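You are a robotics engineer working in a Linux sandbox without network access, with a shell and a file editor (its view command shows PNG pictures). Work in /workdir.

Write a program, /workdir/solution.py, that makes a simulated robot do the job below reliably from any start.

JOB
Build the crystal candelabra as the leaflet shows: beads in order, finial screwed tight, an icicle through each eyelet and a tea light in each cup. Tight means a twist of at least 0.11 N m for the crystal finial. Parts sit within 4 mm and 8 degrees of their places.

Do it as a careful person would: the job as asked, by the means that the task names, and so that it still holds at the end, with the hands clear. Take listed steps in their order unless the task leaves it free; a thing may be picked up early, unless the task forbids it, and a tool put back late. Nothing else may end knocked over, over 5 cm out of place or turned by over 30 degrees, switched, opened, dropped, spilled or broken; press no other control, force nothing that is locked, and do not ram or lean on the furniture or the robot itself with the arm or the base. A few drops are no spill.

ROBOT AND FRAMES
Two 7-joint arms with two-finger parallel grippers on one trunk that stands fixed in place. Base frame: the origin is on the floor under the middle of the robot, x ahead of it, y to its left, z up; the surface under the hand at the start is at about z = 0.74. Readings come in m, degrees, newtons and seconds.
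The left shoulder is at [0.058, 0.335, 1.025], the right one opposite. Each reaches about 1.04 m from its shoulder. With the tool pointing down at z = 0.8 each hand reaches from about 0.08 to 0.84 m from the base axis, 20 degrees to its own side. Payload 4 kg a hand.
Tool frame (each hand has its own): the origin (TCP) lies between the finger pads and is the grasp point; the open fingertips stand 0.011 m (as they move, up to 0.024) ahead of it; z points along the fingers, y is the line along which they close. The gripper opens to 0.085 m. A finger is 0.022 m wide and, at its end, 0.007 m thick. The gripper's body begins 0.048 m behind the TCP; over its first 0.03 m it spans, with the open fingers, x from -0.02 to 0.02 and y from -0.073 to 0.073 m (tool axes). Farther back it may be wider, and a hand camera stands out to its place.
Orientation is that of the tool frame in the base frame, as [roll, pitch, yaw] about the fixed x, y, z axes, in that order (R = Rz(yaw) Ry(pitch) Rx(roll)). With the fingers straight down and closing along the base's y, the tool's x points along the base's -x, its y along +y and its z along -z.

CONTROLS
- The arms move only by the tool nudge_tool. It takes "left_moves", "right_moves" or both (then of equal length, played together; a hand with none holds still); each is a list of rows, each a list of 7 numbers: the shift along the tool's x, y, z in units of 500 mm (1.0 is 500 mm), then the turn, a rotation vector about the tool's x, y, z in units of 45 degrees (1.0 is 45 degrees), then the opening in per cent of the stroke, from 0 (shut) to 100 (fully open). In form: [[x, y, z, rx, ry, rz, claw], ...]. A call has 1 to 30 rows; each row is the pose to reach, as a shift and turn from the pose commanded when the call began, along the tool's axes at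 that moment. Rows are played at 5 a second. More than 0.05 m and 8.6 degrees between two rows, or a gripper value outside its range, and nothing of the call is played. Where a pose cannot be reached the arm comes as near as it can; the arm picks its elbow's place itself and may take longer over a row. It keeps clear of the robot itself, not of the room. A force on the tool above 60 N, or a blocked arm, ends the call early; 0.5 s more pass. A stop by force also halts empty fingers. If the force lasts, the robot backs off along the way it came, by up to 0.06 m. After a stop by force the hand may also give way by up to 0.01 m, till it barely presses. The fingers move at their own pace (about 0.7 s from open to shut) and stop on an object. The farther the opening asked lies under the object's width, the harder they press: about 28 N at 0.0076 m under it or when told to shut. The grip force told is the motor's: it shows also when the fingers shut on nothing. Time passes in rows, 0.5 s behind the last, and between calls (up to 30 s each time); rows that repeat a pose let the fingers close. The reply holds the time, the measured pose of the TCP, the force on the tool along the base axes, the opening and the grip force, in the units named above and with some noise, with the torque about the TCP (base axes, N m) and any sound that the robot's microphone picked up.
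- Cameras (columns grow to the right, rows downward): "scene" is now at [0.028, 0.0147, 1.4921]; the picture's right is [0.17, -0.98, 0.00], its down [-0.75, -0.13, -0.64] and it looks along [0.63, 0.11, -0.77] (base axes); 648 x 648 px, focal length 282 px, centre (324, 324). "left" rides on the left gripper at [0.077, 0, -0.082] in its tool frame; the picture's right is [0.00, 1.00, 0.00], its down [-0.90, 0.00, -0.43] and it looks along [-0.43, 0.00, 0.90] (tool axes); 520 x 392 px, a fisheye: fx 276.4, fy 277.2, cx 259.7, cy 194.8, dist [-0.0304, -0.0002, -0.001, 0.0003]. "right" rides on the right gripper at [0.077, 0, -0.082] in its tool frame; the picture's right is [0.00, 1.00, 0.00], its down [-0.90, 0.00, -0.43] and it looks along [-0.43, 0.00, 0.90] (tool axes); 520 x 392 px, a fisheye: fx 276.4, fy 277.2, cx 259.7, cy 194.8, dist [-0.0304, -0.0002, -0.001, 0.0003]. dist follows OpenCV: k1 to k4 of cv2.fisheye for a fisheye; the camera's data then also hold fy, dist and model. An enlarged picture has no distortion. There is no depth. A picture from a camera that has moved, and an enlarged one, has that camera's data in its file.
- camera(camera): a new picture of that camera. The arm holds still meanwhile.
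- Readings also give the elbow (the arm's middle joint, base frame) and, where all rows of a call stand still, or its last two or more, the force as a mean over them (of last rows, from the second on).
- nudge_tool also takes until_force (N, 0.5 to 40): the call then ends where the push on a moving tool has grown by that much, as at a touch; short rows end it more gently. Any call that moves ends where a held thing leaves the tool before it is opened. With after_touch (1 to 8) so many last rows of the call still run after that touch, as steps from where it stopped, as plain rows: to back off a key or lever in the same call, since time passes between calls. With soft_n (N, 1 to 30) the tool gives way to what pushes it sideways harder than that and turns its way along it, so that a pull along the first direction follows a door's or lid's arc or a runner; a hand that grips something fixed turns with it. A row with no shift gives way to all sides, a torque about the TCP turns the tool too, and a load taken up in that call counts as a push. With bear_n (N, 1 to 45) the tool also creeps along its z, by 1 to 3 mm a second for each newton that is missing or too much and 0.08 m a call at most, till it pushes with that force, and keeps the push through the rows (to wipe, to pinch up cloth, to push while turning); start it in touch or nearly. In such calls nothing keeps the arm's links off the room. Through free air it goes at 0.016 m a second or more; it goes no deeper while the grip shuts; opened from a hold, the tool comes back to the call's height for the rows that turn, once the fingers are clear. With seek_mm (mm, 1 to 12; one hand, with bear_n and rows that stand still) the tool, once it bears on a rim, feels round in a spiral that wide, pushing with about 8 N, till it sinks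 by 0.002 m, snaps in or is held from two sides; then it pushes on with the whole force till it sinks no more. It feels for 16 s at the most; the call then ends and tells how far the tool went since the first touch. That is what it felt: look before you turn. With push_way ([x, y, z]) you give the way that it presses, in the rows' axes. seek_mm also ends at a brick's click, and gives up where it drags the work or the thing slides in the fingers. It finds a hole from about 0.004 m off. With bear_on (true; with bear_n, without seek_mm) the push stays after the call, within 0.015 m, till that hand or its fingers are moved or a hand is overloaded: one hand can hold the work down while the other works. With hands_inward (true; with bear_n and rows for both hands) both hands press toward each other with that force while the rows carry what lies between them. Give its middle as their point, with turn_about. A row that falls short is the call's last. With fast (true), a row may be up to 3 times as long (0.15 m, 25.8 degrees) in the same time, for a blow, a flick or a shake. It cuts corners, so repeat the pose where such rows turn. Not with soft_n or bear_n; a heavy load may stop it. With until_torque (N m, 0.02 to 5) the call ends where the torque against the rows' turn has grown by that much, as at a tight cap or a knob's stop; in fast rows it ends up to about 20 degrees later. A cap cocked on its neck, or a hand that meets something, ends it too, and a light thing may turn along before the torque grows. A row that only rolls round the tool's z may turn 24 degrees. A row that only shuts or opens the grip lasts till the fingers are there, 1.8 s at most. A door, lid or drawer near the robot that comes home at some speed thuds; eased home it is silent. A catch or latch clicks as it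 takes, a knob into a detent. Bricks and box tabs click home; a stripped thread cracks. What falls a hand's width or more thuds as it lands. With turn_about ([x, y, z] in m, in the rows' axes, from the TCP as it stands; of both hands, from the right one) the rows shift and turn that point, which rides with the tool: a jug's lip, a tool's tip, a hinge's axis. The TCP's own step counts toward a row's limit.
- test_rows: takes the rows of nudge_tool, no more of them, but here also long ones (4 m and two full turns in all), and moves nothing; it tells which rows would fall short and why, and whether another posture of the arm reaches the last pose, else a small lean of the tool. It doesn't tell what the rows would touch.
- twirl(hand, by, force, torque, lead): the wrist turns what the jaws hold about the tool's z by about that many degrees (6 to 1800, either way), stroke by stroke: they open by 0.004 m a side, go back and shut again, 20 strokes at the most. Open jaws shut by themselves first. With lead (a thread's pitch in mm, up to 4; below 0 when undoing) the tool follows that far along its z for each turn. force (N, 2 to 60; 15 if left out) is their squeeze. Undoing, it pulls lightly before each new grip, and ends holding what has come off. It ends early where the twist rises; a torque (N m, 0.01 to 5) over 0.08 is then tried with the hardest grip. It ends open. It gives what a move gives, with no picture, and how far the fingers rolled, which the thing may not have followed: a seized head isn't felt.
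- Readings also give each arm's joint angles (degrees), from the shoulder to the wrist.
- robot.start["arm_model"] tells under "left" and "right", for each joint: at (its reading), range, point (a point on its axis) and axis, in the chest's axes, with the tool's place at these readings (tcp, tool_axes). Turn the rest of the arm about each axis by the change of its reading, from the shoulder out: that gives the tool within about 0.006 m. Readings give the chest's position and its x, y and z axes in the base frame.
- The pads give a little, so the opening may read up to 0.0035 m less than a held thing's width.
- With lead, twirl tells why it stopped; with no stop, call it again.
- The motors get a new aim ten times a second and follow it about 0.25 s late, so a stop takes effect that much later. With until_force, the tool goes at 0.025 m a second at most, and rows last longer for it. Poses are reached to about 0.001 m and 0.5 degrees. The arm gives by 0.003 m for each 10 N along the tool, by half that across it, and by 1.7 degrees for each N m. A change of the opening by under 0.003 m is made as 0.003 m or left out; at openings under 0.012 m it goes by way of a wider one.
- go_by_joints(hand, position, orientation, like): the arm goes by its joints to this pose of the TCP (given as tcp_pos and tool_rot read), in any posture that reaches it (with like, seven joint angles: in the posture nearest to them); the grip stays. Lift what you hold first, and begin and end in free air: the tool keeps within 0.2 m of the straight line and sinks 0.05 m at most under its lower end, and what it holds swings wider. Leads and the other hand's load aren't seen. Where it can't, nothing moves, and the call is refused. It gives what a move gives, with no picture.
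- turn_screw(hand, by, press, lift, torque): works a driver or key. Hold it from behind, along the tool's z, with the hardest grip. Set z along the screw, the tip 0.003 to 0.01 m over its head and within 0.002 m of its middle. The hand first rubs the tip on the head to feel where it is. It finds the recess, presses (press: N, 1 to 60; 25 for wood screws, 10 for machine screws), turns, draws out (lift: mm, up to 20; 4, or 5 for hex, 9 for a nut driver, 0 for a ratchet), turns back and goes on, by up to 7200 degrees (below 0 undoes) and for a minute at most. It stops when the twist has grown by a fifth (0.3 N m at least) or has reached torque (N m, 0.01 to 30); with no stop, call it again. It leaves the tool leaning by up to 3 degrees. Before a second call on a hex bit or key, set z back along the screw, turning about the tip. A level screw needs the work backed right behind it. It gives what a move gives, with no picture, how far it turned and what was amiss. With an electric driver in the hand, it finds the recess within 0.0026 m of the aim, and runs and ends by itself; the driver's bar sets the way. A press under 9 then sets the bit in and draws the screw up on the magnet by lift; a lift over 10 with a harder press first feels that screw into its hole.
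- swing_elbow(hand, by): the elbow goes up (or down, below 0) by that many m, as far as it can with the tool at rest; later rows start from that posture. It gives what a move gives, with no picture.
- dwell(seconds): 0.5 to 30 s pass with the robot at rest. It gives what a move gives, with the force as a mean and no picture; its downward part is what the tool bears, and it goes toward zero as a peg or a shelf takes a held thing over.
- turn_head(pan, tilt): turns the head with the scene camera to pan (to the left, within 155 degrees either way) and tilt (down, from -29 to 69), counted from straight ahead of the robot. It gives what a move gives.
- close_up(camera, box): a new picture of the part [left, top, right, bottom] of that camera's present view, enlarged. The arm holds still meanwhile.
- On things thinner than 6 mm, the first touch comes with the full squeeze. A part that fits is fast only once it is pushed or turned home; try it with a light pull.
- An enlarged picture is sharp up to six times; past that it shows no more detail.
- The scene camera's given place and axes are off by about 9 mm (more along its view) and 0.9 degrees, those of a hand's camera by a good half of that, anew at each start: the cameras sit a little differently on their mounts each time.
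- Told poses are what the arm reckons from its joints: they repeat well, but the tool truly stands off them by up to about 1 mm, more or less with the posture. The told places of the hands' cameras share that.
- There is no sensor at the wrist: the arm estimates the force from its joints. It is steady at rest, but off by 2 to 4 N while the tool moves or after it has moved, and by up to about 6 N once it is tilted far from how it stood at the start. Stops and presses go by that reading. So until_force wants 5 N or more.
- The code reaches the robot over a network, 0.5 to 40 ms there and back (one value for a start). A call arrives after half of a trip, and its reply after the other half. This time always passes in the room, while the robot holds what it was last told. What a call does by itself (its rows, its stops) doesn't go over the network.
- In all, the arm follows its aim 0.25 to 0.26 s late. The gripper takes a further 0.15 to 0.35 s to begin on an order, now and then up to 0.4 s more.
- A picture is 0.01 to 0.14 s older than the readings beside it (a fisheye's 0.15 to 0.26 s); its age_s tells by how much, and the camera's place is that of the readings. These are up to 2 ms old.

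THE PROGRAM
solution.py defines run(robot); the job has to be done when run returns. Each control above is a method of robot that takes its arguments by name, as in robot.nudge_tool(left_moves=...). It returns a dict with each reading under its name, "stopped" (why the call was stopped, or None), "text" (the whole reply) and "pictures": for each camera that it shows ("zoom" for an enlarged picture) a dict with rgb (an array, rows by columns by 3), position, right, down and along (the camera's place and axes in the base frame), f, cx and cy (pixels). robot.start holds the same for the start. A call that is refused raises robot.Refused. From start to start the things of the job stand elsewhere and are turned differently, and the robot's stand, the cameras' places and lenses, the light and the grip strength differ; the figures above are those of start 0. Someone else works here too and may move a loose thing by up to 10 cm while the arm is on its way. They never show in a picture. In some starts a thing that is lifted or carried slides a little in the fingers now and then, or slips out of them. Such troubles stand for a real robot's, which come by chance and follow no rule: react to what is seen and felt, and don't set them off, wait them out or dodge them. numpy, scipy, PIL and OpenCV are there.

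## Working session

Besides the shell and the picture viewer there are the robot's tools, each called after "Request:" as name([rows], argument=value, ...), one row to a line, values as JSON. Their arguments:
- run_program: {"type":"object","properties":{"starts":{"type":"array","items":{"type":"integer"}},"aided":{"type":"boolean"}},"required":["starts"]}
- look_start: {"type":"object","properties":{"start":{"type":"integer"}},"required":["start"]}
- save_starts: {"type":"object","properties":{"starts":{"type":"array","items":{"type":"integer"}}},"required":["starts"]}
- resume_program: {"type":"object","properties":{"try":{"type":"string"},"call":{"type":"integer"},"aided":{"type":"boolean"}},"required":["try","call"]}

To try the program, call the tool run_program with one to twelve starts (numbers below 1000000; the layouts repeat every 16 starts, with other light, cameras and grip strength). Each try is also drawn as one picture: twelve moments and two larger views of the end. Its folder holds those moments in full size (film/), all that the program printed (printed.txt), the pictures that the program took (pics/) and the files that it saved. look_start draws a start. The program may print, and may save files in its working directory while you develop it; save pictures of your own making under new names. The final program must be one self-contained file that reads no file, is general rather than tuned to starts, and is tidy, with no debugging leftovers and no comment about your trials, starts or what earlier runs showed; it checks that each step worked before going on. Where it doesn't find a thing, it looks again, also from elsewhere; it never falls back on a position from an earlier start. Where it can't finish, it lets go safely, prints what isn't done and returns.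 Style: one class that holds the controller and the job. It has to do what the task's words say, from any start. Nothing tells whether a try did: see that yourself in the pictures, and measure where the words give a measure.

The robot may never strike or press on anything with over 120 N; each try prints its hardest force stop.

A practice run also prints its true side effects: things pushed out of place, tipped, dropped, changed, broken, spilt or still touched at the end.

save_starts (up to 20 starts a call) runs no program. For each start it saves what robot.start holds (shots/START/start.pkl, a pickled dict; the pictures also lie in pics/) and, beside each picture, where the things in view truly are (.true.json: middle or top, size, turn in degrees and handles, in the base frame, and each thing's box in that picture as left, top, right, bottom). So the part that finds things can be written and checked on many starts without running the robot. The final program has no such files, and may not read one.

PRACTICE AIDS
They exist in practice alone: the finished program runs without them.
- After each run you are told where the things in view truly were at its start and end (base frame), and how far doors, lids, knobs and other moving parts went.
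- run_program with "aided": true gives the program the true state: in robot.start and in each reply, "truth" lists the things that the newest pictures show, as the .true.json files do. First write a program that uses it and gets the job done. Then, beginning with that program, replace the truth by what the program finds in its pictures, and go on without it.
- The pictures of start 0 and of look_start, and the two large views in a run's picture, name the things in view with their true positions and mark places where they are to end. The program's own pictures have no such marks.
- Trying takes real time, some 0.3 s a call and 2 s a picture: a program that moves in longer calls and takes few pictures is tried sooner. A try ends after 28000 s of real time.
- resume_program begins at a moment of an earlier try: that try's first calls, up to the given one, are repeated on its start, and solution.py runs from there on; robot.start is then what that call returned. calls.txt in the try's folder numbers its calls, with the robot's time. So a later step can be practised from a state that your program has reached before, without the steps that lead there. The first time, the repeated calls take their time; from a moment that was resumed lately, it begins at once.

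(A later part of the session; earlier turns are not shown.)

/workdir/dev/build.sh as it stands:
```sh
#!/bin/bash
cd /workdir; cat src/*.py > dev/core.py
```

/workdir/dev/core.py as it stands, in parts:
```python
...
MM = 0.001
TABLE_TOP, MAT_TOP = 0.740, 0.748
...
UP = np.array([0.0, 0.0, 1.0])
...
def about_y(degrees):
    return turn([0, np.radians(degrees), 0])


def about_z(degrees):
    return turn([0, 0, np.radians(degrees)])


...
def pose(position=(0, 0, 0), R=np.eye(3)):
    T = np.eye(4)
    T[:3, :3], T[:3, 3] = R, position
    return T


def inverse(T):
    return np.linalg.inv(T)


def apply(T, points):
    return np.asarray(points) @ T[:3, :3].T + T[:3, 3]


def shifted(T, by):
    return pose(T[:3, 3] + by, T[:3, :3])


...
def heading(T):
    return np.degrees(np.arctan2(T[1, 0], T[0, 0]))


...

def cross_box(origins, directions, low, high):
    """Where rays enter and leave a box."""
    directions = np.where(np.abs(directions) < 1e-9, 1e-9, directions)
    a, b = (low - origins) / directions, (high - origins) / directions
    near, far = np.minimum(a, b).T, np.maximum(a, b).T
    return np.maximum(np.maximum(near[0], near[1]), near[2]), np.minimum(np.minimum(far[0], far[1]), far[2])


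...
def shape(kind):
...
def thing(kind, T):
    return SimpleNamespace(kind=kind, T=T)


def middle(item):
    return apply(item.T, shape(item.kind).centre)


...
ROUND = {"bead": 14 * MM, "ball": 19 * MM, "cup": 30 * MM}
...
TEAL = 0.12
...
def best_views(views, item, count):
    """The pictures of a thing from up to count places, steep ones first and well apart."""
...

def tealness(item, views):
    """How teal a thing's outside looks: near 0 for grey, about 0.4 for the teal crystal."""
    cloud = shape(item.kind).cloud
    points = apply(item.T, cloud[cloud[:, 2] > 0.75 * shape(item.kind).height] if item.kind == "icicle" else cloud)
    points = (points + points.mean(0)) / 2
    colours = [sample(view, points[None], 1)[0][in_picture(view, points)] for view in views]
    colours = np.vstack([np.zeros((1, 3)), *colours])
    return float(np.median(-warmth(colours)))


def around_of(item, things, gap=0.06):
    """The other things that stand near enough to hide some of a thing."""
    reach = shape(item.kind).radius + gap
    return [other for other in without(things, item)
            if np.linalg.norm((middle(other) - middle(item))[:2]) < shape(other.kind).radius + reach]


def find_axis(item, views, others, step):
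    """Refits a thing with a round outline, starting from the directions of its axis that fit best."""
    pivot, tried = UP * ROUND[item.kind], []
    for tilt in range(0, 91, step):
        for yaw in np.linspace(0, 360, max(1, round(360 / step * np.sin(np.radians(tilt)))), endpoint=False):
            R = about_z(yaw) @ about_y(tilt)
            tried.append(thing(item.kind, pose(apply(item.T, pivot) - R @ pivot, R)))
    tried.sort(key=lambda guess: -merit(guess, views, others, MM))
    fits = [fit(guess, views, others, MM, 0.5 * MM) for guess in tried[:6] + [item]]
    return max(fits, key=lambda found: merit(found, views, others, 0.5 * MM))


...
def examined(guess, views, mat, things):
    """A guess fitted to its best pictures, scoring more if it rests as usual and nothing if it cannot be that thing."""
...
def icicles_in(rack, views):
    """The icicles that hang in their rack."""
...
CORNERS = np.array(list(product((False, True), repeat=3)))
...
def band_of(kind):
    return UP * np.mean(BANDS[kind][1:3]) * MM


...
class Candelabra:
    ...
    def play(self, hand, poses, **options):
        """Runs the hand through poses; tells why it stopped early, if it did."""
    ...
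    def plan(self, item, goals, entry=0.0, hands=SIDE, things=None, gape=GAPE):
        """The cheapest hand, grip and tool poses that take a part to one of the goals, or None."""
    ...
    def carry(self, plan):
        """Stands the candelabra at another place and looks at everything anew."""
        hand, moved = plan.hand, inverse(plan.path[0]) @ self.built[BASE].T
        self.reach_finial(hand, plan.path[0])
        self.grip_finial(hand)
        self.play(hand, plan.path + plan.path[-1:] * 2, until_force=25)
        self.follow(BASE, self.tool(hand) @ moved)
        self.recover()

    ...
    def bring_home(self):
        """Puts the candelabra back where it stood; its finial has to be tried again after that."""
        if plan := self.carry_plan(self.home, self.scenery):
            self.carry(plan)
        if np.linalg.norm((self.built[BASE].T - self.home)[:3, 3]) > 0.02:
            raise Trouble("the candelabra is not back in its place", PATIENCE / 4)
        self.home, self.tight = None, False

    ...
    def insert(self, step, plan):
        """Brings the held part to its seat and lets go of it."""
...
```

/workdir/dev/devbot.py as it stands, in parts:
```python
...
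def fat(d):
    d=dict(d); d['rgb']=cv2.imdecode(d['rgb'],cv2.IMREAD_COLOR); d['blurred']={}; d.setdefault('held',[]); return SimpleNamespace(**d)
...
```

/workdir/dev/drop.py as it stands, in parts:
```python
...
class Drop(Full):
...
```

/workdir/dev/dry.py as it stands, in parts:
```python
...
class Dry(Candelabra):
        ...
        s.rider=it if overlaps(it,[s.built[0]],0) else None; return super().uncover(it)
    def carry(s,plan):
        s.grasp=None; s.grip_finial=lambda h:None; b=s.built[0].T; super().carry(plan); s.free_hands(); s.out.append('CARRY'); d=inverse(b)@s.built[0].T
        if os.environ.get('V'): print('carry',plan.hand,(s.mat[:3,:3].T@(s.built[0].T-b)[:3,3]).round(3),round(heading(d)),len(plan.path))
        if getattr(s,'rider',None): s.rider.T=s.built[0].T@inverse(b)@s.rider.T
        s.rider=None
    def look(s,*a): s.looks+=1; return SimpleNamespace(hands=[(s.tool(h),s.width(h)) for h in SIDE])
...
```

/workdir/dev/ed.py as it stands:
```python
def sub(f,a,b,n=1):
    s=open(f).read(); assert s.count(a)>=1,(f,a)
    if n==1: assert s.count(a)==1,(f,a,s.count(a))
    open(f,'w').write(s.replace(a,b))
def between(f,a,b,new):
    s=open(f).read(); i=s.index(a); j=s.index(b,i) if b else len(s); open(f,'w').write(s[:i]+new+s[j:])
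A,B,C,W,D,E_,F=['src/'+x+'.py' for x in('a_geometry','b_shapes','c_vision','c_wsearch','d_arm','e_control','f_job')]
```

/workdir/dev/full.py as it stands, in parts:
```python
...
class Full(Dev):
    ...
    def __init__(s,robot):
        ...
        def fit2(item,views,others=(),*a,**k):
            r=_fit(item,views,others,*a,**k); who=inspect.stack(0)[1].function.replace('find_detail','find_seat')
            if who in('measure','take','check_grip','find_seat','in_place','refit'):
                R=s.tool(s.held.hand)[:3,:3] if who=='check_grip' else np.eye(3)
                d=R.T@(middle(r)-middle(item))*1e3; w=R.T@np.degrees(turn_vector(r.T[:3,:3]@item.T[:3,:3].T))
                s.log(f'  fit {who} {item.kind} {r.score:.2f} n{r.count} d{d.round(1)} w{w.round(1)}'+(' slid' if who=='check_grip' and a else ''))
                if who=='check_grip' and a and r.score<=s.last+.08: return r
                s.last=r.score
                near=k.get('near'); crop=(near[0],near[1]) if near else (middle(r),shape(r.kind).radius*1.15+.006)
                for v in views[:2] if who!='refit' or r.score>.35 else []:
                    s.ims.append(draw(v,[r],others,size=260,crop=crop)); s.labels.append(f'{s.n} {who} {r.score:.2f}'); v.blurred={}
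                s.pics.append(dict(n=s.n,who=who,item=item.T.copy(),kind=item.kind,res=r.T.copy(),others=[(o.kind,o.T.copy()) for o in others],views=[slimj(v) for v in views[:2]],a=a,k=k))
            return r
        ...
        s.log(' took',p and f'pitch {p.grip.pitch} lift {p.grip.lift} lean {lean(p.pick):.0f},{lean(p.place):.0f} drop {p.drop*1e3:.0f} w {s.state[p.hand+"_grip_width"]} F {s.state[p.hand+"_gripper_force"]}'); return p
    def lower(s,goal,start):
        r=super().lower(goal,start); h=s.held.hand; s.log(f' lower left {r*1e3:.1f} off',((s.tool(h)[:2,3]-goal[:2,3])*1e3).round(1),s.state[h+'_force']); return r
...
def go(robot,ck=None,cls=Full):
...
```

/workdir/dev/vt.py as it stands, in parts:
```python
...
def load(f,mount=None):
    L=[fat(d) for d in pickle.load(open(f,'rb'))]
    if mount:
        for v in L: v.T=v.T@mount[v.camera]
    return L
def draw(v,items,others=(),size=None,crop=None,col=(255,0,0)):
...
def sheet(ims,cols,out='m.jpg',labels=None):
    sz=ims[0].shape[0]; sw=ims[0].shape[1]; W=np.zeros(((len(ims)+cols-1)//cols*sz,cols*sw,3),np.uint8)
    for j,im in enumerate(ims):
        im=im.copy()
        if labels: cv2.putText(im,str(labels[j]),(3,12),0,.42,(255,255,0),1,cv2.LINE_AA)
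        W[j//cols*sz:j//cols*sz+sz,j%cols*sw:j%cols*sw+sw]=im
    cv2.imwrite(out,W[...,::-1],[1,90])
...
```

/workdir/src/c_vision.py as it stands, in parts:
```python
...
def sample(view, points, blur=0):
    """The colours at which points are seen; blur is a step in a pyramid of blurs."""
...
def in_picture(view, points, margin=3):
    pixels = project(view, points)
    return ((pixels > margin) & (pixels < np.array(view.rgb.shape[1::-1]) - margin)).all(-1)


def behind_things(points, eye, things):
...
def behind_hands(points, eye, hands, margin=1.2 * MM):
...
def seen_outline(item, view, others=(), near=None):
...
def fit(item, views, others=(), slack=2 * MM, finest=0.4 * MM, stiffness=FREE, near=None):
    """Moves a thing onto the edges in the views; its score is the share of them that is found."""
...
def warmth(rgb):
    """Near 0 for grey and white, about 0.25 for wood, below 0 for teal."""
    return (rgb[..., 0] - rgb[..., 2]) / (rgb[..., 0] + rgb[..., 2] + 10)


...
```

```bash
cd /workdir; python - <<'E'
import sys; sys.path.insert(0,'dev')
from ed import *
sub(F,"self.play(hand, plan.path + plan.path[-1:] * 2, until_force=25)","self.play(hand, plan.path + [shifted(plan.path[-1], -UP * 2 * MM)] * 2, until_force=25)")
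sub(F,"self.home, self.tight = None, False","self.home, self.tight, self.inspected = None, False, False")
sub('dev/full.py',"for v in views[:2] if who!='refit' or r.score>.35 else []:","for v in views[:2] if who!='refit' else []:")
sub('dev/full.py',"    def lower(s,goal,start):","""    def carry(s,plan):
        s.log('CARRY',plan.hand,plan.path[0][:3,3].round(3),plan.path[-1][:3,3].round(3),round(heading(inverse(plan.path[0])@plan.path[-1])),len(plan.path)); super().carry(plan)
    def pull_out(s,item):
        s.log('PULL?',item.kind,middle(item).round(3)); return super().pull_out(item)
    def lower(s,goal,start):""")
E
bash dev/build.sh; for r in 71 74 78 80 83 84; do echo $r $(grep STEP runs/029_start$r/log.txt | awk '$4==9||$4==13||$4==17{print $1,$4,$5}'); done; cat > solution.py <<'E'
import sys
sys.path.insert(0,'/workdir/dev')
from drop import *
Drop.TODO=[('light',.2),('light',.24),('light',.28),('light',.32)]
def run(robot): go(robot,'/workdir/runs/029_start74/CK',Drop)
E
```

```text
71 [494 9 icicle [591 13 cup [688 17 light
74 [515 9 icicle [611 13 cup [708 17 light
78 [605 9 icicle [702 13 cup [906 17 light
80 [732 9 icicle [830 13 cup [945 13 cup [1139 17 light
83 [635 9 icicle [736 13 cup [833 17 light
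84 [634 9 icicle [732 13 cup [830 17 light
```

```bash
cd /workdir; cat > solution.py <<'E'
import sys
sys.path.insert(0,'/workdir/dev')
from drop import *
Drop.TODO=[('cup',.12),('cup',.2),('light',.10),('light',.15),('light',.2),('light',.25)]
def run(robot): go(robot,'/workdir/runs/029_start74/ck611.pkl',Drop)
E
```

```text
(no output)
```

Request:
resume_program(try="029_start74", call=611)

```text
start 74: the program ran to its end; ended at 1842 s after 832 calls; force stops 0; side effects: none; picture: runs/036_start74/film.png
truly, at the start (base frame, m): candelabra base middle [0.545, 0.186, 0.84], turned -76.0 degrees; silver stem foot middle [0.696, 0.089, 0.761], turned -55.0 degrees; teal crystal bead middle [0.609, -0.125, 0.762], turned 108.0 degrees; rhinestone spacer middle [0.676, 0.212, 0.753], turned 176.0 degrees; clear crystal ball middle [0.705, -0.106, 0.767], turned 107.0 degrees; rhinestone spacer middle [0.463, 0.155, 0.753], turned 102.0 degrees; candelabra crown middle [0.505, 0.522, 0.757], turned -128.0 degrees; teal crystal bead middle [0.683, -0.22, 0.754], turned 131.0 degrees; crystal peg cup middle [0.465, -0.214, 0.765], turned -166.0 degrees; gold tea light middle [0.312, 0.338, 0.765], turned -6.0 degrees; teal icicle middle [0.491, 0.289, 0.787], turned -76.0 degrees; crystal peg cup middle [0.391, 0.156, 0.765], turned -96.0 degrees; gold tea light middle [0.435, 0.243, 0.767], turned -81.0 degrees; teal icicle middle [0.532, 0.299, 0.787], turned -76.0 degrees; crystal peg cup middle [0.431, -0.028, 0.765], turned 43.0 degrees; gold tea light middle [0.279, 0.458, 0.764], turned -45.0 degrees
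truly, at the end (base frame, m): candelabra base middle [0.546, 0.186, 0.84], turned -77.0 degrees; silver stem foot middle [0.546, 0.185, 0.774], turned -27.0 degrees; teal crystal bead middle [0.546, 0.186, 0.905], turned 64.0 degrees; rhinestone spacer middle [0.546, 0.186, 0.82], turned 167.0 degrees; clear crystal ball middle [0.546, 0.186, 0.844], turned 98.0 degrees; rhinestone spacer middle [0.546, 0.186, 0.868], turned 125.0 degrees; candelabra crown middle [0.546, 0.186, 0.882], turned -168.0 degrees; teal crystal bead middle [0.546, 0.185, 0.801], turned -64.0 degrees; crystal peg cup middle [0.563, 0.109, 0.893], turned 168.0 degrees; gold tea light middle [0.471, 0.169, 0.92], turned 61.0 degrees; teal icicle middle [0.612, 0.143, 0.865], turned -98.0 degrees; crystal peg cup middle [0.623, 0.202, 0.893], turned -49.0 degrees; gold tea light middle [0.623, 0.202, 0.92], turned -51.0 degrees; teal icicle middle [0.504, 0.12, 0.865], turned -95.0 degrees; crystal peg cup middle [0.47, 0.169, 0.893], turned 66.0 degrees; gold tea light middle [0.529, 0.263, 0.92], turned -89.0 degrees
built 20 calls 832
```

```bash
cd /workdir; grep "PRINT\|world\|DROP\|CARRY\|PULL\|take.*aside\|STOP" runs/036_start74/log.txt | cut -c1-250; cat > solution.py <<'E'
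import sys
sys.path.insert(0,'/workdir/dev')
from drop import *
Drop.TODO=[('icicle',.04),('icicle',.1),('icicle',.16),('icicle',.22)]
class Stop(Drop):
    def build(s,step):
        if step.kind=='cup': raise KeyboardInterrupt
        super().build(step)
def run(robot):
    try: go(robot,'/workdir/runs/029_start74/ck515.pkl',Stop)
    except KeyboardInterrupt: pass
E
```

```text
[11 966s] DROPPED cup [-0.157  0.008  0.291]
[11 966s] PRINT dropped
[23 990s] DROPPED cup [-0.012 -0.101  0.291]
[23 990s] PRINT dropped
[23 990s] PRINT Looking again: dropped
[123 1065s] world light[0.311, 0.337]@20 light[0.337, 0.235]@22 light[0.278, 0.457]@17 light[0.435, 0.243] cup[0.43, -0.029] cup[0.464, -0.215] cup[0.581, -0.014] cup[0.393, 0.155] base[0.546, 0.185] missing {}
[239 1259s] DROPPED light [-0.163  0.337  0.252]
[239 1259s] PRINT dropped
[250 1279s] DROPPED light [-0.055  0.092  0.204]
[250 1279s] PRINT dropped
[261 1298s] DROPPED light [-0.132  0.078  0.212]
[261 1298s] PRINT dropped
[270 1313s] PRINT Looking again: the light is not where it was
[381 1385s] world light[0.424, 0.225] light[0.303, 0.471] light[0.375, 0.272] light[0.32, 0.481]@82 base[0.546, 0.185] missing {}
[392 1410s] DROPPED light [0.014 0.033 0.292]
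[392 1410s] PRINT dropped
[392 1410s] PRINT Looking again: dropped
[503 1489s] world light[0.3, 0.474] light[0.319, 0.484]@82 light[0.424, 0.225] light[0.319, 0.441]@91 base[0.546, 0.185] missing {}
[529 1537s] take light [0.319 0.484 0.769] tilt 82 aside left -120 4.2
[558 1593s] STOP nudge_tool stopped in row 6 (left hand): the held thing left the tool; the commanded pose is now the measured one
[558 1593s] PRINT Looking again: the light slipped out
[657 1660s] world light[0.319, 0.442]@92 light[0.412, 0.45]@90 light[0.299, 0.477] base[0.546, 0.185] missing {}
[832 1842s] PRINT The candelabra is built.
```

Request:
resume_program(try="029_start74", call=515)

```text
start 74: the program ran to its end; ended at 1611 s after 997 calls; force stops 0; side effects: none; picture: runs/037_start74/film.png
truly, at the start (base frame, m): candelabra base middle [0.545, 0.186, 0.84], turned -76.0 degrees; silver stem foot middle [0.696, 0.089, 0.761], turned -55.0 degrees; teal crystal bead middle [0.609, -0.125, 0.762], turned 108.0 degrees; rhinestone spacer middle [0.676, 0.212, 0.753], turned 176.0 degrees; clear crystal ball middle [0.705, -0.106, 0.767], turned 107.0 degrees; rhinestone spacer middle [0.463, 0.155, 0.753], turned 102.0 degrees; candelabra crown middle [0.505, 0.522, 0.757], turned -128.0 degrees; teal crystal bead middle [0.683, -0.22, 0.754], turned 131.0 degrees; crystal peg cup middle [0.465, -0.214, 0.765], turned -166.0 degrees; gold tea light middle [0.312, 0.338, 0.765], turned -6.0 degrees; teal icicle middle [0.491, 0.289, 0.787], turned -76.0 degrees; crystal peg cup middle [0.391, 0.156, 0.765], turned -96.0 degrees; gold tea light middle [0.435, 0.243, 0.767], turned -81.0 degrees; teal icicle middle [0.532, 0.299, 0.787], turned -76.0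 degrees; crystal peg cup middle [0.431, -0.028, 0.765], turned 43.0 degrees; gold tea light middle [0.279, 0.458, 0.764], turned -45.0 degrees
truly, at the end (base frame, m): candelabra base middle [0.546, 0.186, 0.84], turned -77.0 degrees; silver stem foot middle [0.546, 0.185, 0.774], turned -27.0 degrees; teal crystal bead middle [0.546, 0.186, 0.905], turned 64.0 degrees; rhinestone spacer middle [0.546, 0.186, 0.82], turned 167.0 degrees; clear crystal ball middle [0.546, 0.186, 0.844], turned 98.0 degrees; rhinestone spacer middle [0.546, 0.186, 0.868], turned 125.0 degrees; candelabra crown middle [0.546, 0.186, 0.882], turned -168.0 degrees; teal crystal bead middle [0.546, 0.185, 0.801], turned -64.0 degrees; crystal peg cup middle [0.465, -0.214, 0.765], turned -166.0 degrees; gold tea light middle [0.311, 0.338, 0.765], turned -6.0 degrees; teal icicle middle [0.481, 0.228, 0.865], turned -83.0 degrees; crystal peg cup middle [0.391, 0.156, 0.765], turned -96.0 degrees; gold tea light middle [0.436, 0.243, 0.767], turned -81.0 degrees; teal icicle middle [0.61, 0.266, 0.765], turned -13.0 degrees; crystal peg cup middle [0.431, -0.028, 0.765], turned 43.0 degrees; gold tea light middle [0.278, 0.457, 0.764], turned -45.0 degrees
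built 9 calls 997
```

```bash
cd /workdir; grep "PRINT\|world\|DROP\|CARRY\|PULL\|take.*aside\|STOP" runs/037_start74/log.txt | sed 's/\(light\|cup\)\[[^]]*\]\(@[0-9]*\)\? //g' | cut -c1-250; cat dev/atbase.py; ls runs/037_start74 | grep scan
```

```text
[11 815s] DROPPED icicle [0.03  0.098 0.219]
[11 815s] PRINT dropped
[21 831s] STOP nudge_tool stopped in row 6 (left hand): the held thing left the tool; the commanded pose is now the measured one
[21 831s] PRINT Looking again: the icicle slipped out
[116 899s] world icicle[0.491, 0.289] icicle[0.532, 0.299] icicle[0.573, 0.308] base[0.546, 0.185] missing {'icicle': 1}
[219 974s] world icicle[0.491, 0.288] icicle[0.532, 0.299] icicle[0.573, 0.308] base[0.547, 0.185] missing {'icicle': 1}
[320 1044s] world icicle[0.491, 0.288] icicle[0.532, 0.299] icicle[0.573, 0.308] base[0.546, 0.185] missing {'icicle': 1}
[334 1072s] DROPPED icicle [0.056 0.054 0.218]
[334 1072s] PRINT dropped
[352 1101s] DROPPED icicle [-0.054  0.056  0.16 ]
[352 1101s] PRINT dropped
[363 1121s] DROPPED icicle [-0.017 -0.043  0.332]
[363 1121s] PRINT dropped
[363 1121s] PRINT Looking again: dropped
[465 1201s] world base[0.546, 0.185] missing {'icicle': 3}
[573 1283s] world base[0.547, 0.185] missing {'icicle': 3}
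[681 1365s] world base[0.546, 0.185] missing {'icicle': 3}
[681 1365s] PRINT Looking again: no icicle was found
[780 1444s] world base[0.546, 0.185] missing {'icicle': 3}
[889 1526s] world base[0.547, 0.185] missing {'icicle': 3}
[996 1603s] world base[0.547, 0.185] missing {'icicle': 3}
[996 1603s] PRINT Looking again: no icicle was found
[997 1611s] PRINT Not done: icicle, icicle, icicle, cup, cup, cup, cup, light, light, light, light
# views of the candelabra from a saved scan: python dev/atbase.py run scanN [radius]
from vt import *
S=pickle.load(open(f'/workdir/runs/{sys.argv[1]}/scan{sys.argv[2]}.pkl','rb')); V=[fat(d) for d in S['views']]; b=S['built'][0]; R=float(sys.argv[3]) if len(sys.argv)>3 else .16
c=b.T[:3,3]+UP*.04; eyes={}
for v in V: eyes.setdefault(tuple(v.T[:3,3].round(2)),[]).append(v)
ims=[]
for e,vs in eyes.items():
    z=unit(c-e); x=unit(np.cross(z,S['mat'][:3,0])); y=np.cross(z,x); g=np.linspace(-R,R,426); X=c+g[None,:,None]*x+g[:,None,None]*y; im=np.zeros((426,426,3),np.uint8)
    for v in vs:
        m=in_picture(v,X.reshape(-1,3)).reshape(426,426); im[m]=cv2.remap(v.rgb,project(v,X).astype('f4'),None,cv2.INTER_AREA)[m]
    ims.append((im.any(-1).mean()-angle(z,-UP)/150,im))
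sheet([i for _,i in sorted(ims,key=lambda p:-p[0])[:6]],3,'/tmp/atbase.jpg')
scan10.pkl
scan2.pkl
scan3.pkl
scan4.pkl
scan5.pkl
scan6.pkl
scan7.pkl
scan8.pkl
scan9.pkl
```

```bash
cd /workdir; python dev/atbase.py 037_start74 5 .17
```

```text
(no output)
```

View /tmp/atbase.jpg

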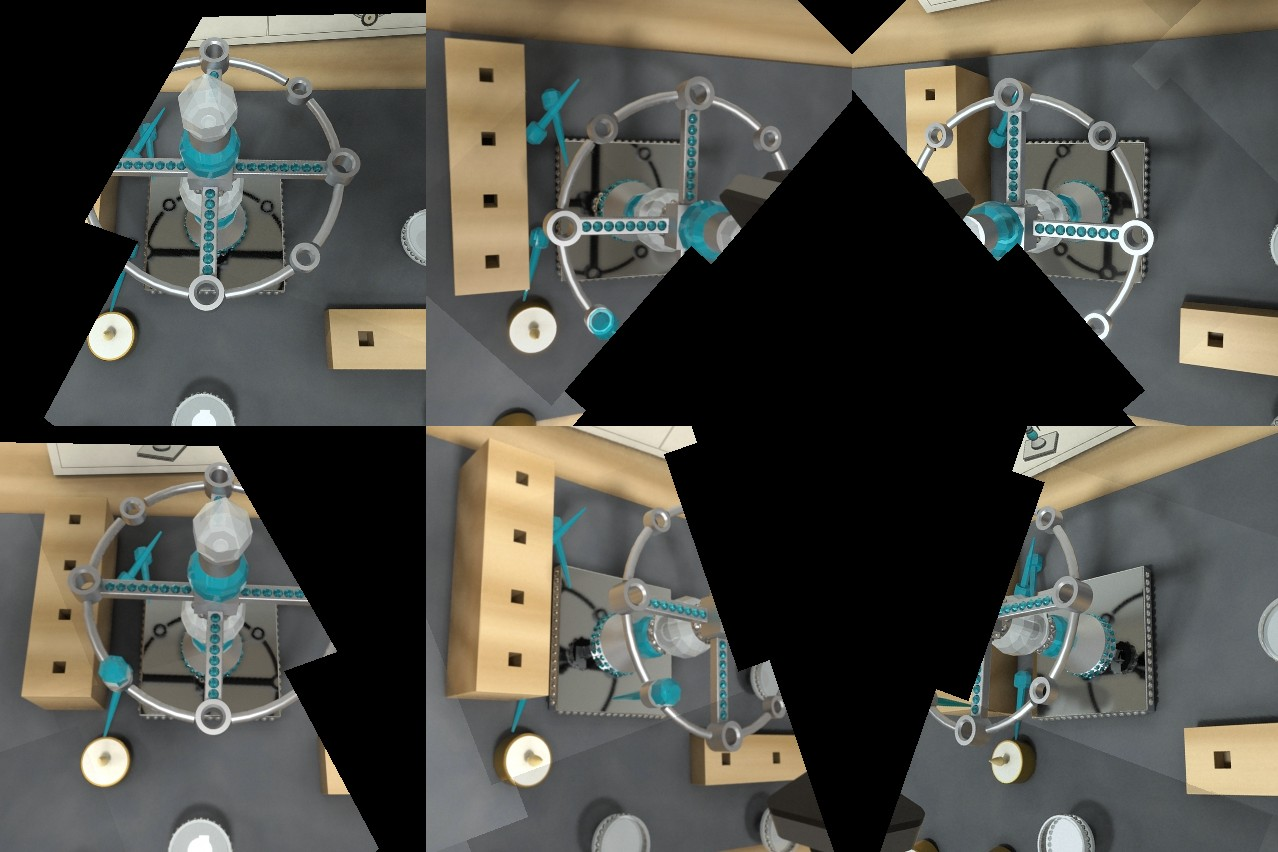

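```bash
cd /workdir; sed -n 1,175p src/c_vision.py
```

```text
# ------------------------------------------------------------------------ vision
# A view is an undistorted picture with its camera's pose and the hands that were in it.

def project(view, points):
    lens = np.array([[view.f, 0, view.centre[0]], [0, view.f, view.centre[1]], [0, 0, 1]]) @ inverse(view.T)[:3]
    points = np.asarray(points)
    if not points.size:
        return points[..., :2]
    scaled = cv2.transform(points.reshape(1, -1, 3), lens).reshape(points.shape)
    return scaled[..., :2] / np.maximum(scaled[..., 2:], 1e-6)


def sample(view, points, blur=0):
    """The colours at which points are seen; blur is a step in a pyramid of blurs."""
    stride = 1 + blur // 2
    if blur not in view.blurred:
        view.blurred[blur] = cv2.GaussianBlur(view.rgb, (0, 0), 0.8 * 1.5 ** blur)[::stride, ::stride].copy()
    pixels = (project(view, points) / stride).astype(np.float32)
    colours = cv2.remap(view.blurred[blur], pixels, None, cv2.INTER_LINEAR, borderMode=cv2.BORDER_REPLICATE)
    return colours.astype(np.float32)


def in_picture(view, points, margin=3):
    pixels = project(view, points)
    return ((pixels > margin) & (pixels < np.array(view.rgb.shape[1::-1]) - margin)).all(-1)


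def behind_things(points, eye, things):
    hidden = np.zeros(len(points), bool)
    length = np.linalg.norm(eye - points, axis=1)
    rays = (eye - points) / length[:, None]
    for item in things:
        form = shape(item.kind)
        if not (np.linalg.norm(np.cross(middle(item) - points, rays), axis=1) < form.radius).any():
            continue
        starts, ways = apply(inverse(item.T), points), rays @ item.T[:3, :3]
        for solid in form.solids:
            enter, leave = cross_box(starts - solid.origin, ways, solid.low, solid.high)
            enter = np.maximum(enter, 0.5 * MM)
            hit = np.flatnonzero((leave > enter) & (enter < length) & ~hidden)
            if solid.section is not None and len(hit):
                steps = np.linspace(0, 1, int((leave - enter)[hit].max() / (1.2 * MM)) + 2)
                reach = enter[hit, None] + (leave - enter)[hit, None] * steps
                p = (starts[hit, None] - solid.origin + ways[hit, None] * reach[..., None]) * (4 / MM)
                rows, columns = (p[..., 2] + 1.5).astype(int), (np.hypot(p[..., 0], p[..., 1]) + 0.5).astype(int)
                hit = hit[solid.section[rows, columns].any(1)]
            hidden[hit] = True
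    return hidden


def behind_hands(points, eye, hands, margin=1.2 * MM):
    hidden = np.zeros(len(points), bool)
    for T, width in hands:
        starts, end = apply(inverse(T), points), apply(inverse(T), eye)
        boxes = hand_boxes(width)
        enter, leave = cross_box(starts, end - starts, boxes[:, 0].min(0) - margin, boxes[:, 1].max(0) + margin)
        if not ((leave > np.maximum(enter, 0)) & (enter < 1)).any():
            continue
        for low, high in boxes:
            if np.linalg.norm(end - np.clip(end, low, high)) > 12 * MM:
                enter, leave = cross_box(starts, end - starts, low - margin, high + margin)
                hidden |= (leave > np.maximum(enter, 0)) & (enter < 1)
    return hidden


def outline(item, eye):
    """Points on the edges that a thing shows to an eye, and the direction across each."""
    edges = shape(item.kind).edges
    toward = apply(inverse(item.T), eye) - edges[:, :3]
    first, second = (edges[:, 6:9] * toward).sum(1) > 0, (edges[:, 9:12] * toward).sum(1) > 0
    edges = edges[(first != second) | (first + edges[:, 12] > 1)]
    points = apply(item.T, edges[:, :3])
    across = np.cross(edges[:, 3:6] @ item.T[:3, :3].T, unit(eye - points))
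    keep = (np.linalg.norm(across, axis=1) > 0.35) & (~behind_things(points, eye, [item]) | (edges[:, 12] > 1))
    return points[keep], unit(across[keep])


def seen_outline(item, view, others=(), near=None):
    eye = view.T[:3, 3]
    points, across = outline(item, eye)
    keep = in_picture(view, points)
    if near is not None:
        keep &= np.linalg.norm(points - near[0], axis=1) < near[1]
    points, across = points[keep], across[keep]
    keep = ~behind_hands(points, eye, view.hands) & ~behind_things(points, eye, [*others, *view.held])
    return points[keep], across[keep]


def find_edges(view, points, across, slack):
    """How far across each point the picture's edge lies, and how clear it is (0 to 1)."""
    rays = points - view.T[:3, 3]
    pixel = np.linalg.norm(rays, axis=1).mean() / view.f
    step = max(slack / 4, 0.7 * pixel)
    count = int(np.ceil(2.2 * slack / step)) + 2
    offsets = np.arange(-count, count + 1) * step
    blur = int(np.clip(np.log(0.7 * step / pixel / 0.8) / np.log(1.5), 0, 6))
    along = np.cross(across, unit(rays)) * max(0.5 * MM, 1.5 * step)
    line = points[:, None] + across[:, None] * offsets[:, None]
    strips = np.stack([np.sqrt(sample(view, line + k * along[:, None], blur) + 8) for k in (-1, 0, 1)])
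    mean = strips.mean(0)
    slope = np.linalg.norm(mean[:, 2:] - mean[:, :-2], axis=2)
    strength = np.maximum(slope - 0.25 * np.linalg.norm(strips[2] - strips[0], axis=2)[:, 1:-1], 0)
    left, centre, right = slope[:, :-2], slope[:, 1:-1], slope[:, 2:]
    clear = strength[:, 1:-1] ** 2 / (strength[:, 1:-1] ** 2 + 0.45 ** 2) * ((centre >= left) & (centre > right))
    place = offsets[2:-2] + step * np.clip((right - left) / (2 * (2 * centre - left - right) + 1e-6), -0.5, 0.5)
    best = np.argmax(clear * np.exp(-0.5 * (place / slack) ** 2), axis=1)
    rows = np.arange(len(points))
    return place[rows, best], clear[rows, best]


def leeway(shift, degrees, R=np.eye(3)):
    """The stiffness of a guess that may be off by so much along and about the axes R."""
    axes = np.kron(np.eye(2), R)
    return axes @ np.diag(np.r_[np.ones(3) / shift, np.ones(3) / np.radians(degrees)] ** 2) @ axes.T


FREE, UPRIGHT = leeway(10 * MM, 20), leeway([10 * MM, 10 * MM, MM], [0.001, 0.001, 20])


def fit(item, views, others=(), slack=2 * MM, finest=0.4 * MM, stiffness=FREE, near=None):
    """Moves a thing onto the edges in the views; its score is the share of them that is found."""
    result = thing(item.kind, item.T.copy())
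    moved = np.zeros(6)
    rounds = max(1, int(np.ceil(np.log(slack / finest) / np.log(1.35))))
    for width in [slack, *np.geomspace(slack, finest, rounds + 1), finest]:
        centre, rows, misses, weights = middle(result), [], [], []
        for view in views:
            points, across = seen_outline(result, view, others, near)
            if len(points) > 5:
                miss, clear = find_edges(view, points, across, width)
                rows.append(np.c_[across, np.cross(points - centre, across)])
                misses.append(miss)
                weights.append(clear)
        if not rows:
            result.score, result.count = 0.0, 0
            return result
        rows, misses, weights = np.vstack(rows), np.concatenate(misses), np.concatenate(weights)
        change = np.zeros(6)
        for _ in range(4):
            agree = weights * np.exp(-0.5 * ((misses - rows @ change) / width) ** 2)
            weighted = rows.T * agree / (2 * width) ** 2
            change = np.linalg.solve(weighted @ rows + stiffness, weighted @ misses - stiffness @ moved)
        moved += change
        result.T = shifted(turned(result.T, turn(change[3:]), centre), change[:3])
    result.score, result.count = agree.mean(), len(agree)
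    return result


def fisheye_rays(picture, pixels):
    flat = (pixels + 0.5 - [picture["cx"], picture["cy"]]) / [picture["f"], picture["fy"]]
    bent = theta = np.linalg.norm(flat, axis=1)
    for _ in range(6):
        theta = bent / np.polyval([*picture["dist"][::-1], 1], theta ** 2)
    return np.c_[unit(flat) * np.sin(theta)[:, None], np.cos(theta)]


def fisheye_pixels(picture, local):
    theta = np.arctan2(np.linalg.norm(local[..., :2], axis=-1), local[..., 2])
    bent = theta * np.polyval([*picture["dist"][::-1], 1], theta ** 2)
    return unit(local[..., :2]) * bent[..., None] * [picture["f"], picture["fy"]] + [picture["cx"], picture["cy"]]


def told_pose(picture):
    axes = np.c_[picture["right"], picture["down"], picture["along"]]
    return pose(picture["position"], Rotation.from_matrix(axes).as_matrix())


def mounting_error(pictures):
    """The pose of a hand camera in its told frame that makes rays to the same spots meet, and those spots."""
    sift, matcher = cv2.SIFT_create(1500, contrastThreshold=0.02), cv2.BFMatcher()
    told = np.array([told_pose(picture) for picture in pictures])
    rays, marks, pairs = [], [], []
    for picture in pictures:
        grey = cv2.resize(cv2.cvtColor(picture["rgb"], cv2.COLOR_RGB2GRAY), None, fx=2, fy=2,
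```

```bash
cd /workdir; grep -n "def warmth" -A4 src/c_vision.py; grep -n "tealness" src/*.py | cut -c1-170; python - <<'E'
import sys; sys.path.insert(0,'dev')
from ed import *
between(W,'def tealness(','def around_of(','''def colours_at(points, views, others=()):
    """The colours of points in each view; not a number where the view does not show them."""
    colours = np.full((len(views), len(points), 3), np.nan, np.float32)
    for view, row in zip(views, colours):
        seen, eye = np.flatnonzero(in_picture(view, points)), view.T[:3, 3]
        if len(seen):
            row[seen] = sample(view, points[None, seen], 1)[0]
            row[seen[behind_things(points[seen], eye, others) | behind_hands(points[seen], eye, view.hands)]] = np.nan
    return colours


def tealness(item, views, others=()):
    """How teal a thing's outside looks: near 0 for grey, about 0.4 for the teal crystal."""
    cloud = shape(item.kind).cloud
    points = apply(item.T, cloud[cloud[:, 2] > 0.75 * shape(item.kind).height] if item.kind == "icicle" else cloud)
    return float(np.nanmedian([0, *-warmth(colours_at((points + points.mean(0)) / 2, views, others)).flat]))


def icicles_by_colour(views, known, count):
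    """Likely poses of icicles that lie anyhow: a teal head that the views agree on, and a teal line from it."""
    def agreed(groups):
        teal = -warmth(colours_at(groups.reshape(-1, 3), views, known))
        return ((teal > TEAL).sum(0) / (np.isfinite(teal).sum(0) + 1.5)).reshape(groups.shape[:2]).mean(1)

    heads, ball = [], (CORNERS - 0.5) * 6 * MM
    for view in views:
        teal = -warmth(cv2.blur(view.rgb, (3, 3))[::3, ::3].astype(np.float32)) > TEAL
        depth = cv2.distanceTransform(teal.astype(np.uint8), cv2.DIST_L2, 3) * 3 / view.f * (view.T[2, 3] - MAT_TOP)
        for pixel in np.argwhere((depth > 3 * MM) & (depth == cv2.dilate(depth, np.ones((15, 15)))))[:20, ::-1] * 3:
            ray = view.T[:3, :3] @ [*(pixel - view.centre) / view.f, 1]
            points = view.T[:3, 3] + np.outer(np.arange(MAT_TOP, MAT_TOP + 0.07, 3 * MM) - view.T[2, 3], ray / ray[2])
            worth = agreed(points[:, None] + ball)
            heads.append((worth.max(), points[np.argmax(worth)]))
    while heads and count:
        head, count = max(heads, key=lambda pair: pair[0])[1], count - 1
        heads = [pair for pair in heads if np.linalg.norm(pair[1] - head) > 0.012]
        poses = [pose(head - R @ band_of("icicle"), R) for R in leanings(180, 4)]
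        spikes = np.array([apply(T, np.outer(np.arange(8, 44, 7) * MM, UP)) for T in poses])
        yield thing("icicle", poses[np.argmax(agreed(spikes))])


''')
sub(W,'''    pivot, tried = UP * ROUND[item.kind], []
    for tilt in range(0, 91, step):
        for yaw in np.linspace(0, 360, max(1, round(360 / step * np.sin(np.radians(tilt)))), endpoint=False):
            R = about_z(yaw) @ about_y(tilt)
            tried.append(thing(item.kind, pose(apply(item.T, pivot) - R @ pivot, R)))
''','''    pivot = UP * ROUND[item.kind]
    tried = [thing(item.kind, pose(apply(item.T, pivot) - R @ pivot, R)) for R in leanings(90, step)]
''')
sub(A,'''def cross_box(''','''def leanings(limit, step):
    """Turns that point the z axis, about a step apart, in all directions up to a tilt."""
    return [about_z(yaw) @ about_y(tilt) for tilt in range(0, limit + 1, step)
            for yaw in np.linspace(0, 360, max(1, round(360 / step * np.sin(np.radians(tilt)))), endpoint=False)]


def cross_box(''')
E
bash dev/build.sh; cat > dev/teal.py <<'E'
# colour search on saved scans: python dev/teal.py run:scan ...
from vt import *
ims=[];lab=[]
for a in sys.argv[1:]:
    run,n=a.split(':'); S=pickle.load(open(f'/workdir/runs/{run}/scan{n}.pkl','rb')); V=[fat(d) for d in S['views']]
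    known=S['scenery']+list(S['built'].values())+[i for i in S['loose'] if i.kind!='icicle']; known+=icicles_in(next(i for i in known if i.kind=='icicle rack'),V); t=time.time(); out=[]
    for g in icicles_by_colour(V,known,int(os.environ.get('N',4))):
        o=around_of(g,known,.02); e=examined(g,V,S['mat'],known); s8=best_views(V,g,8); f=fit(g,s8,o,2.5*MM,.7*MM)
        out.append(f'{middle(f).round(3)}@{tilt(f):.0f} ex {e.score:.2f} f8 {f.score:.2f} n{f.count} t{tealness(f,s8,o):.2f}')
        v=max(s8 or V,key=lambda v:len(seen_outline(f,v,o)[0])); ims.append(draw(v,[f],o,size=160,crop=(middle(f),.04))); lab.append(f'{n} {f.score:.2f}')
    print(a,f'{time.time()-t:.0f}s',' | '.join(out),flush=True)
sheet(ims,8,'/tmp/teal.jpg',lab)
E
python dev/teal.py 037_start74:2 037_start74:3 037_start74:5 037_start74:6 037_start74:7 031_start71:2 031_start71:3 031_start71:4
```

```text
216:def warmth(rgb):
217-    """Near 0 for grey and white, about 0.25 for wood, below 0 for teal."""
218-    return (rgb[..., 0] - rgb[..., 2]) / (rgb[..., 0] + rgb[..., 2] + 10)
219-
220-
src/c_wsearch.py:110:def tealness(item, views):
src/c_wsearch.py:187:    there = seen.score > 0.52 - 0.07 * doubt and (due.kind != "icicle" or tealness(seen, views) > TEAL)
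src/c_wsearch.py:260:    if not low < tealness(guess, seen) < high:
src/c_wsearch.py:281:        if tealness(guess, seen) > TEAL:Traceback (most recent call last):
  File "/workdir/dev/teal.py", line 6, in <module>
    known=S['scenery']+list(S['built'].values())+[i for i in S['loose'] if i.kind!='icicle']; known+=icicles_in(next(i for i in known if i.kind=='icicle rack'),V); t=time.time(); out=[]
                                                                                                     ~~~~~~~~~~^^^^^^^^^^^^^^^^^^^^^^^^^^^^^^^^^^^^^^^^^^^^^^^^^^^
  File "/workdir/dev/core.py", line 842, in icicles_in
    if tealness(guess, seen) > TEAL:
       ~~~~~~~~^^^^^^^^^^^^^
  File "/workdir/dev/core.py", line 658, in tealness
    return float(np.nanmedian([0, *-warmth(colours_at((points + points.mean(0)) / 2, views, others)).flat]))
                                   ^^^^^^^^^^^^^^^^^^^^^^^^^^^^^^^^^^^^^^^^^^^^^^^^^^^^^^^^^^^^^^^^^^^^^^
TypeError: bad operand type for unary -: 'numpy.flatiter'
```

View /tmp/teal.jpg

```text
The path /tmp/teal.jpg does not exist. Please provide a valid path.
```

```bash
cd /workdir; python - <<'E'
import sys; sys.path.insert(0,'dev')
from ed import *
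sub(W,"    return float(np.nanmedian([0, *-warmth(colours_at((points + points.mean(0)) / 2, views, others)).flat]))","    return -float(np.nanmedian([0, *warmth(colours_at((points + points.mean(0)) / 2, views, others)).flat]))")
E
bash dev/build.sh; timeout 570 python dev/teal.py 037_start74:2 037_start74:3 037_start74:5 037_start74:6 037_start74:7 031_start71:2 031_start71:3 031_start71:4
```

```text
037_start74:2 7s [0.481 0.262 0.729]@14 ex -0.15 f8 0.41 n130 t0.41 | [0.485 0.253 0.752]@83 ex 0.73 f8 0.67 n493 t0.57 | [0.494 0.258 0.719]@36 ex -0.15 f8 0.20 n212 t0.24 | [0.485 0.254 0.751]@86 ex 0.64 f8 0.63 n408 t0.57
037_start74:3 14s [0.486 0.253 0.753]@81 ex 0.67 f8 0.62 n631 t0.50 | [0.493 0.252 0.758]@142 ex 0.22 f8 0.34 n548 t0.19 | [0.474 0.252 0.751]@81 ex 0.00 f8 0.50 n457 t0.41 | [0.559 0.171 0.827]@154 ex -0.15 f8 0.34 n212 t0.39
037_start74:5 7s [0.625 0.272 0.742]@26 ex 0.09 f8 0.36 n303 t0.60 | [0.609 0.265 0.765]@110 ex 0.68 f8 0.61 n503 t0.60 | [0.482 0.261 0.731]@11 ex -0.15 f8 0.41 n122 t0.31 | [0.609 0.265 0.764]@110 ex 0.68 f8 0.61 n503 t0.60
037_start74:6 14s [0.599 0.258 0.761]@104 ex 0.65 f8 0.64 n737 t0.62 | [0.61  0.265 0.764]@109 ex 0.75 f8 0.71 n619 t0.61 | [0.486 0.253 0.754]@81 ex 0.65 f8 0.62 n632 t0.51 | [0.475 0.252 0.751]@81 ex 0.48 f8 0.51 n457 t0.44
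037_start74:7 15s [0.601 0.274 0.739]@25 ex 0.15 f8 0.24 n550 t0.58 | [0.598 0.258 0.761]@102 ex 0.58 f8 0.57 n750 t0.62 | [0.609 0.266 0.765]@111 ex 0.74 f8 0.66 n724 t0.62 | [0.609 0.266 0.765]@111 ex 0.00 f8 0.66 n724 t0.62
031_start71:2 7s [ 0.53  -0.164  0.752]@81 ex 0.75 f8 0.73 n640 t0.63 | [ 0.553 -0.02   0.792]@160 ex 0.62 f8 0.75 n480 t0.56 | [ 0.456 -0.018  0.759]@97 ex 0.76 f8 0.74 n665 t0.63 | [ 0.528 -0.177  0.76 ]@137 ex 0.10 f8 0.25 n617 t0.08
031_start71:3 11s [ 0.53  -0.164  0.753]@82 ex 0.77 f8 0.74 n741 t0.60 | [ 0.553 -0.02   0.792]@160 ex 0.56 f8 0.68 n367 t0.52 | [ 0.531 -0.174  0.73 ]@8 ex -0.15 f8 0.21 n525 t0.35 | [ 0.452 -0.033  0.775]@143 ex 0.34 f8 0.34 n551 t0.56
031_start71:4 15s [ 0.53  -0.164  0.753]@83 ex 0.75 f8 0.69 n845 t0.62 | [ 0.53  -0.164  0.753]@83 ex 0.75 f8 0.69 n848 t0.63 | [ 0.531 -0.16   0.751]@84 ex 0.60 f8 0.53 n793 t0.60 | [ 0.456 -0.018  0.759]@97 ex 0.71 f8 0.71 n484 t0.60
```

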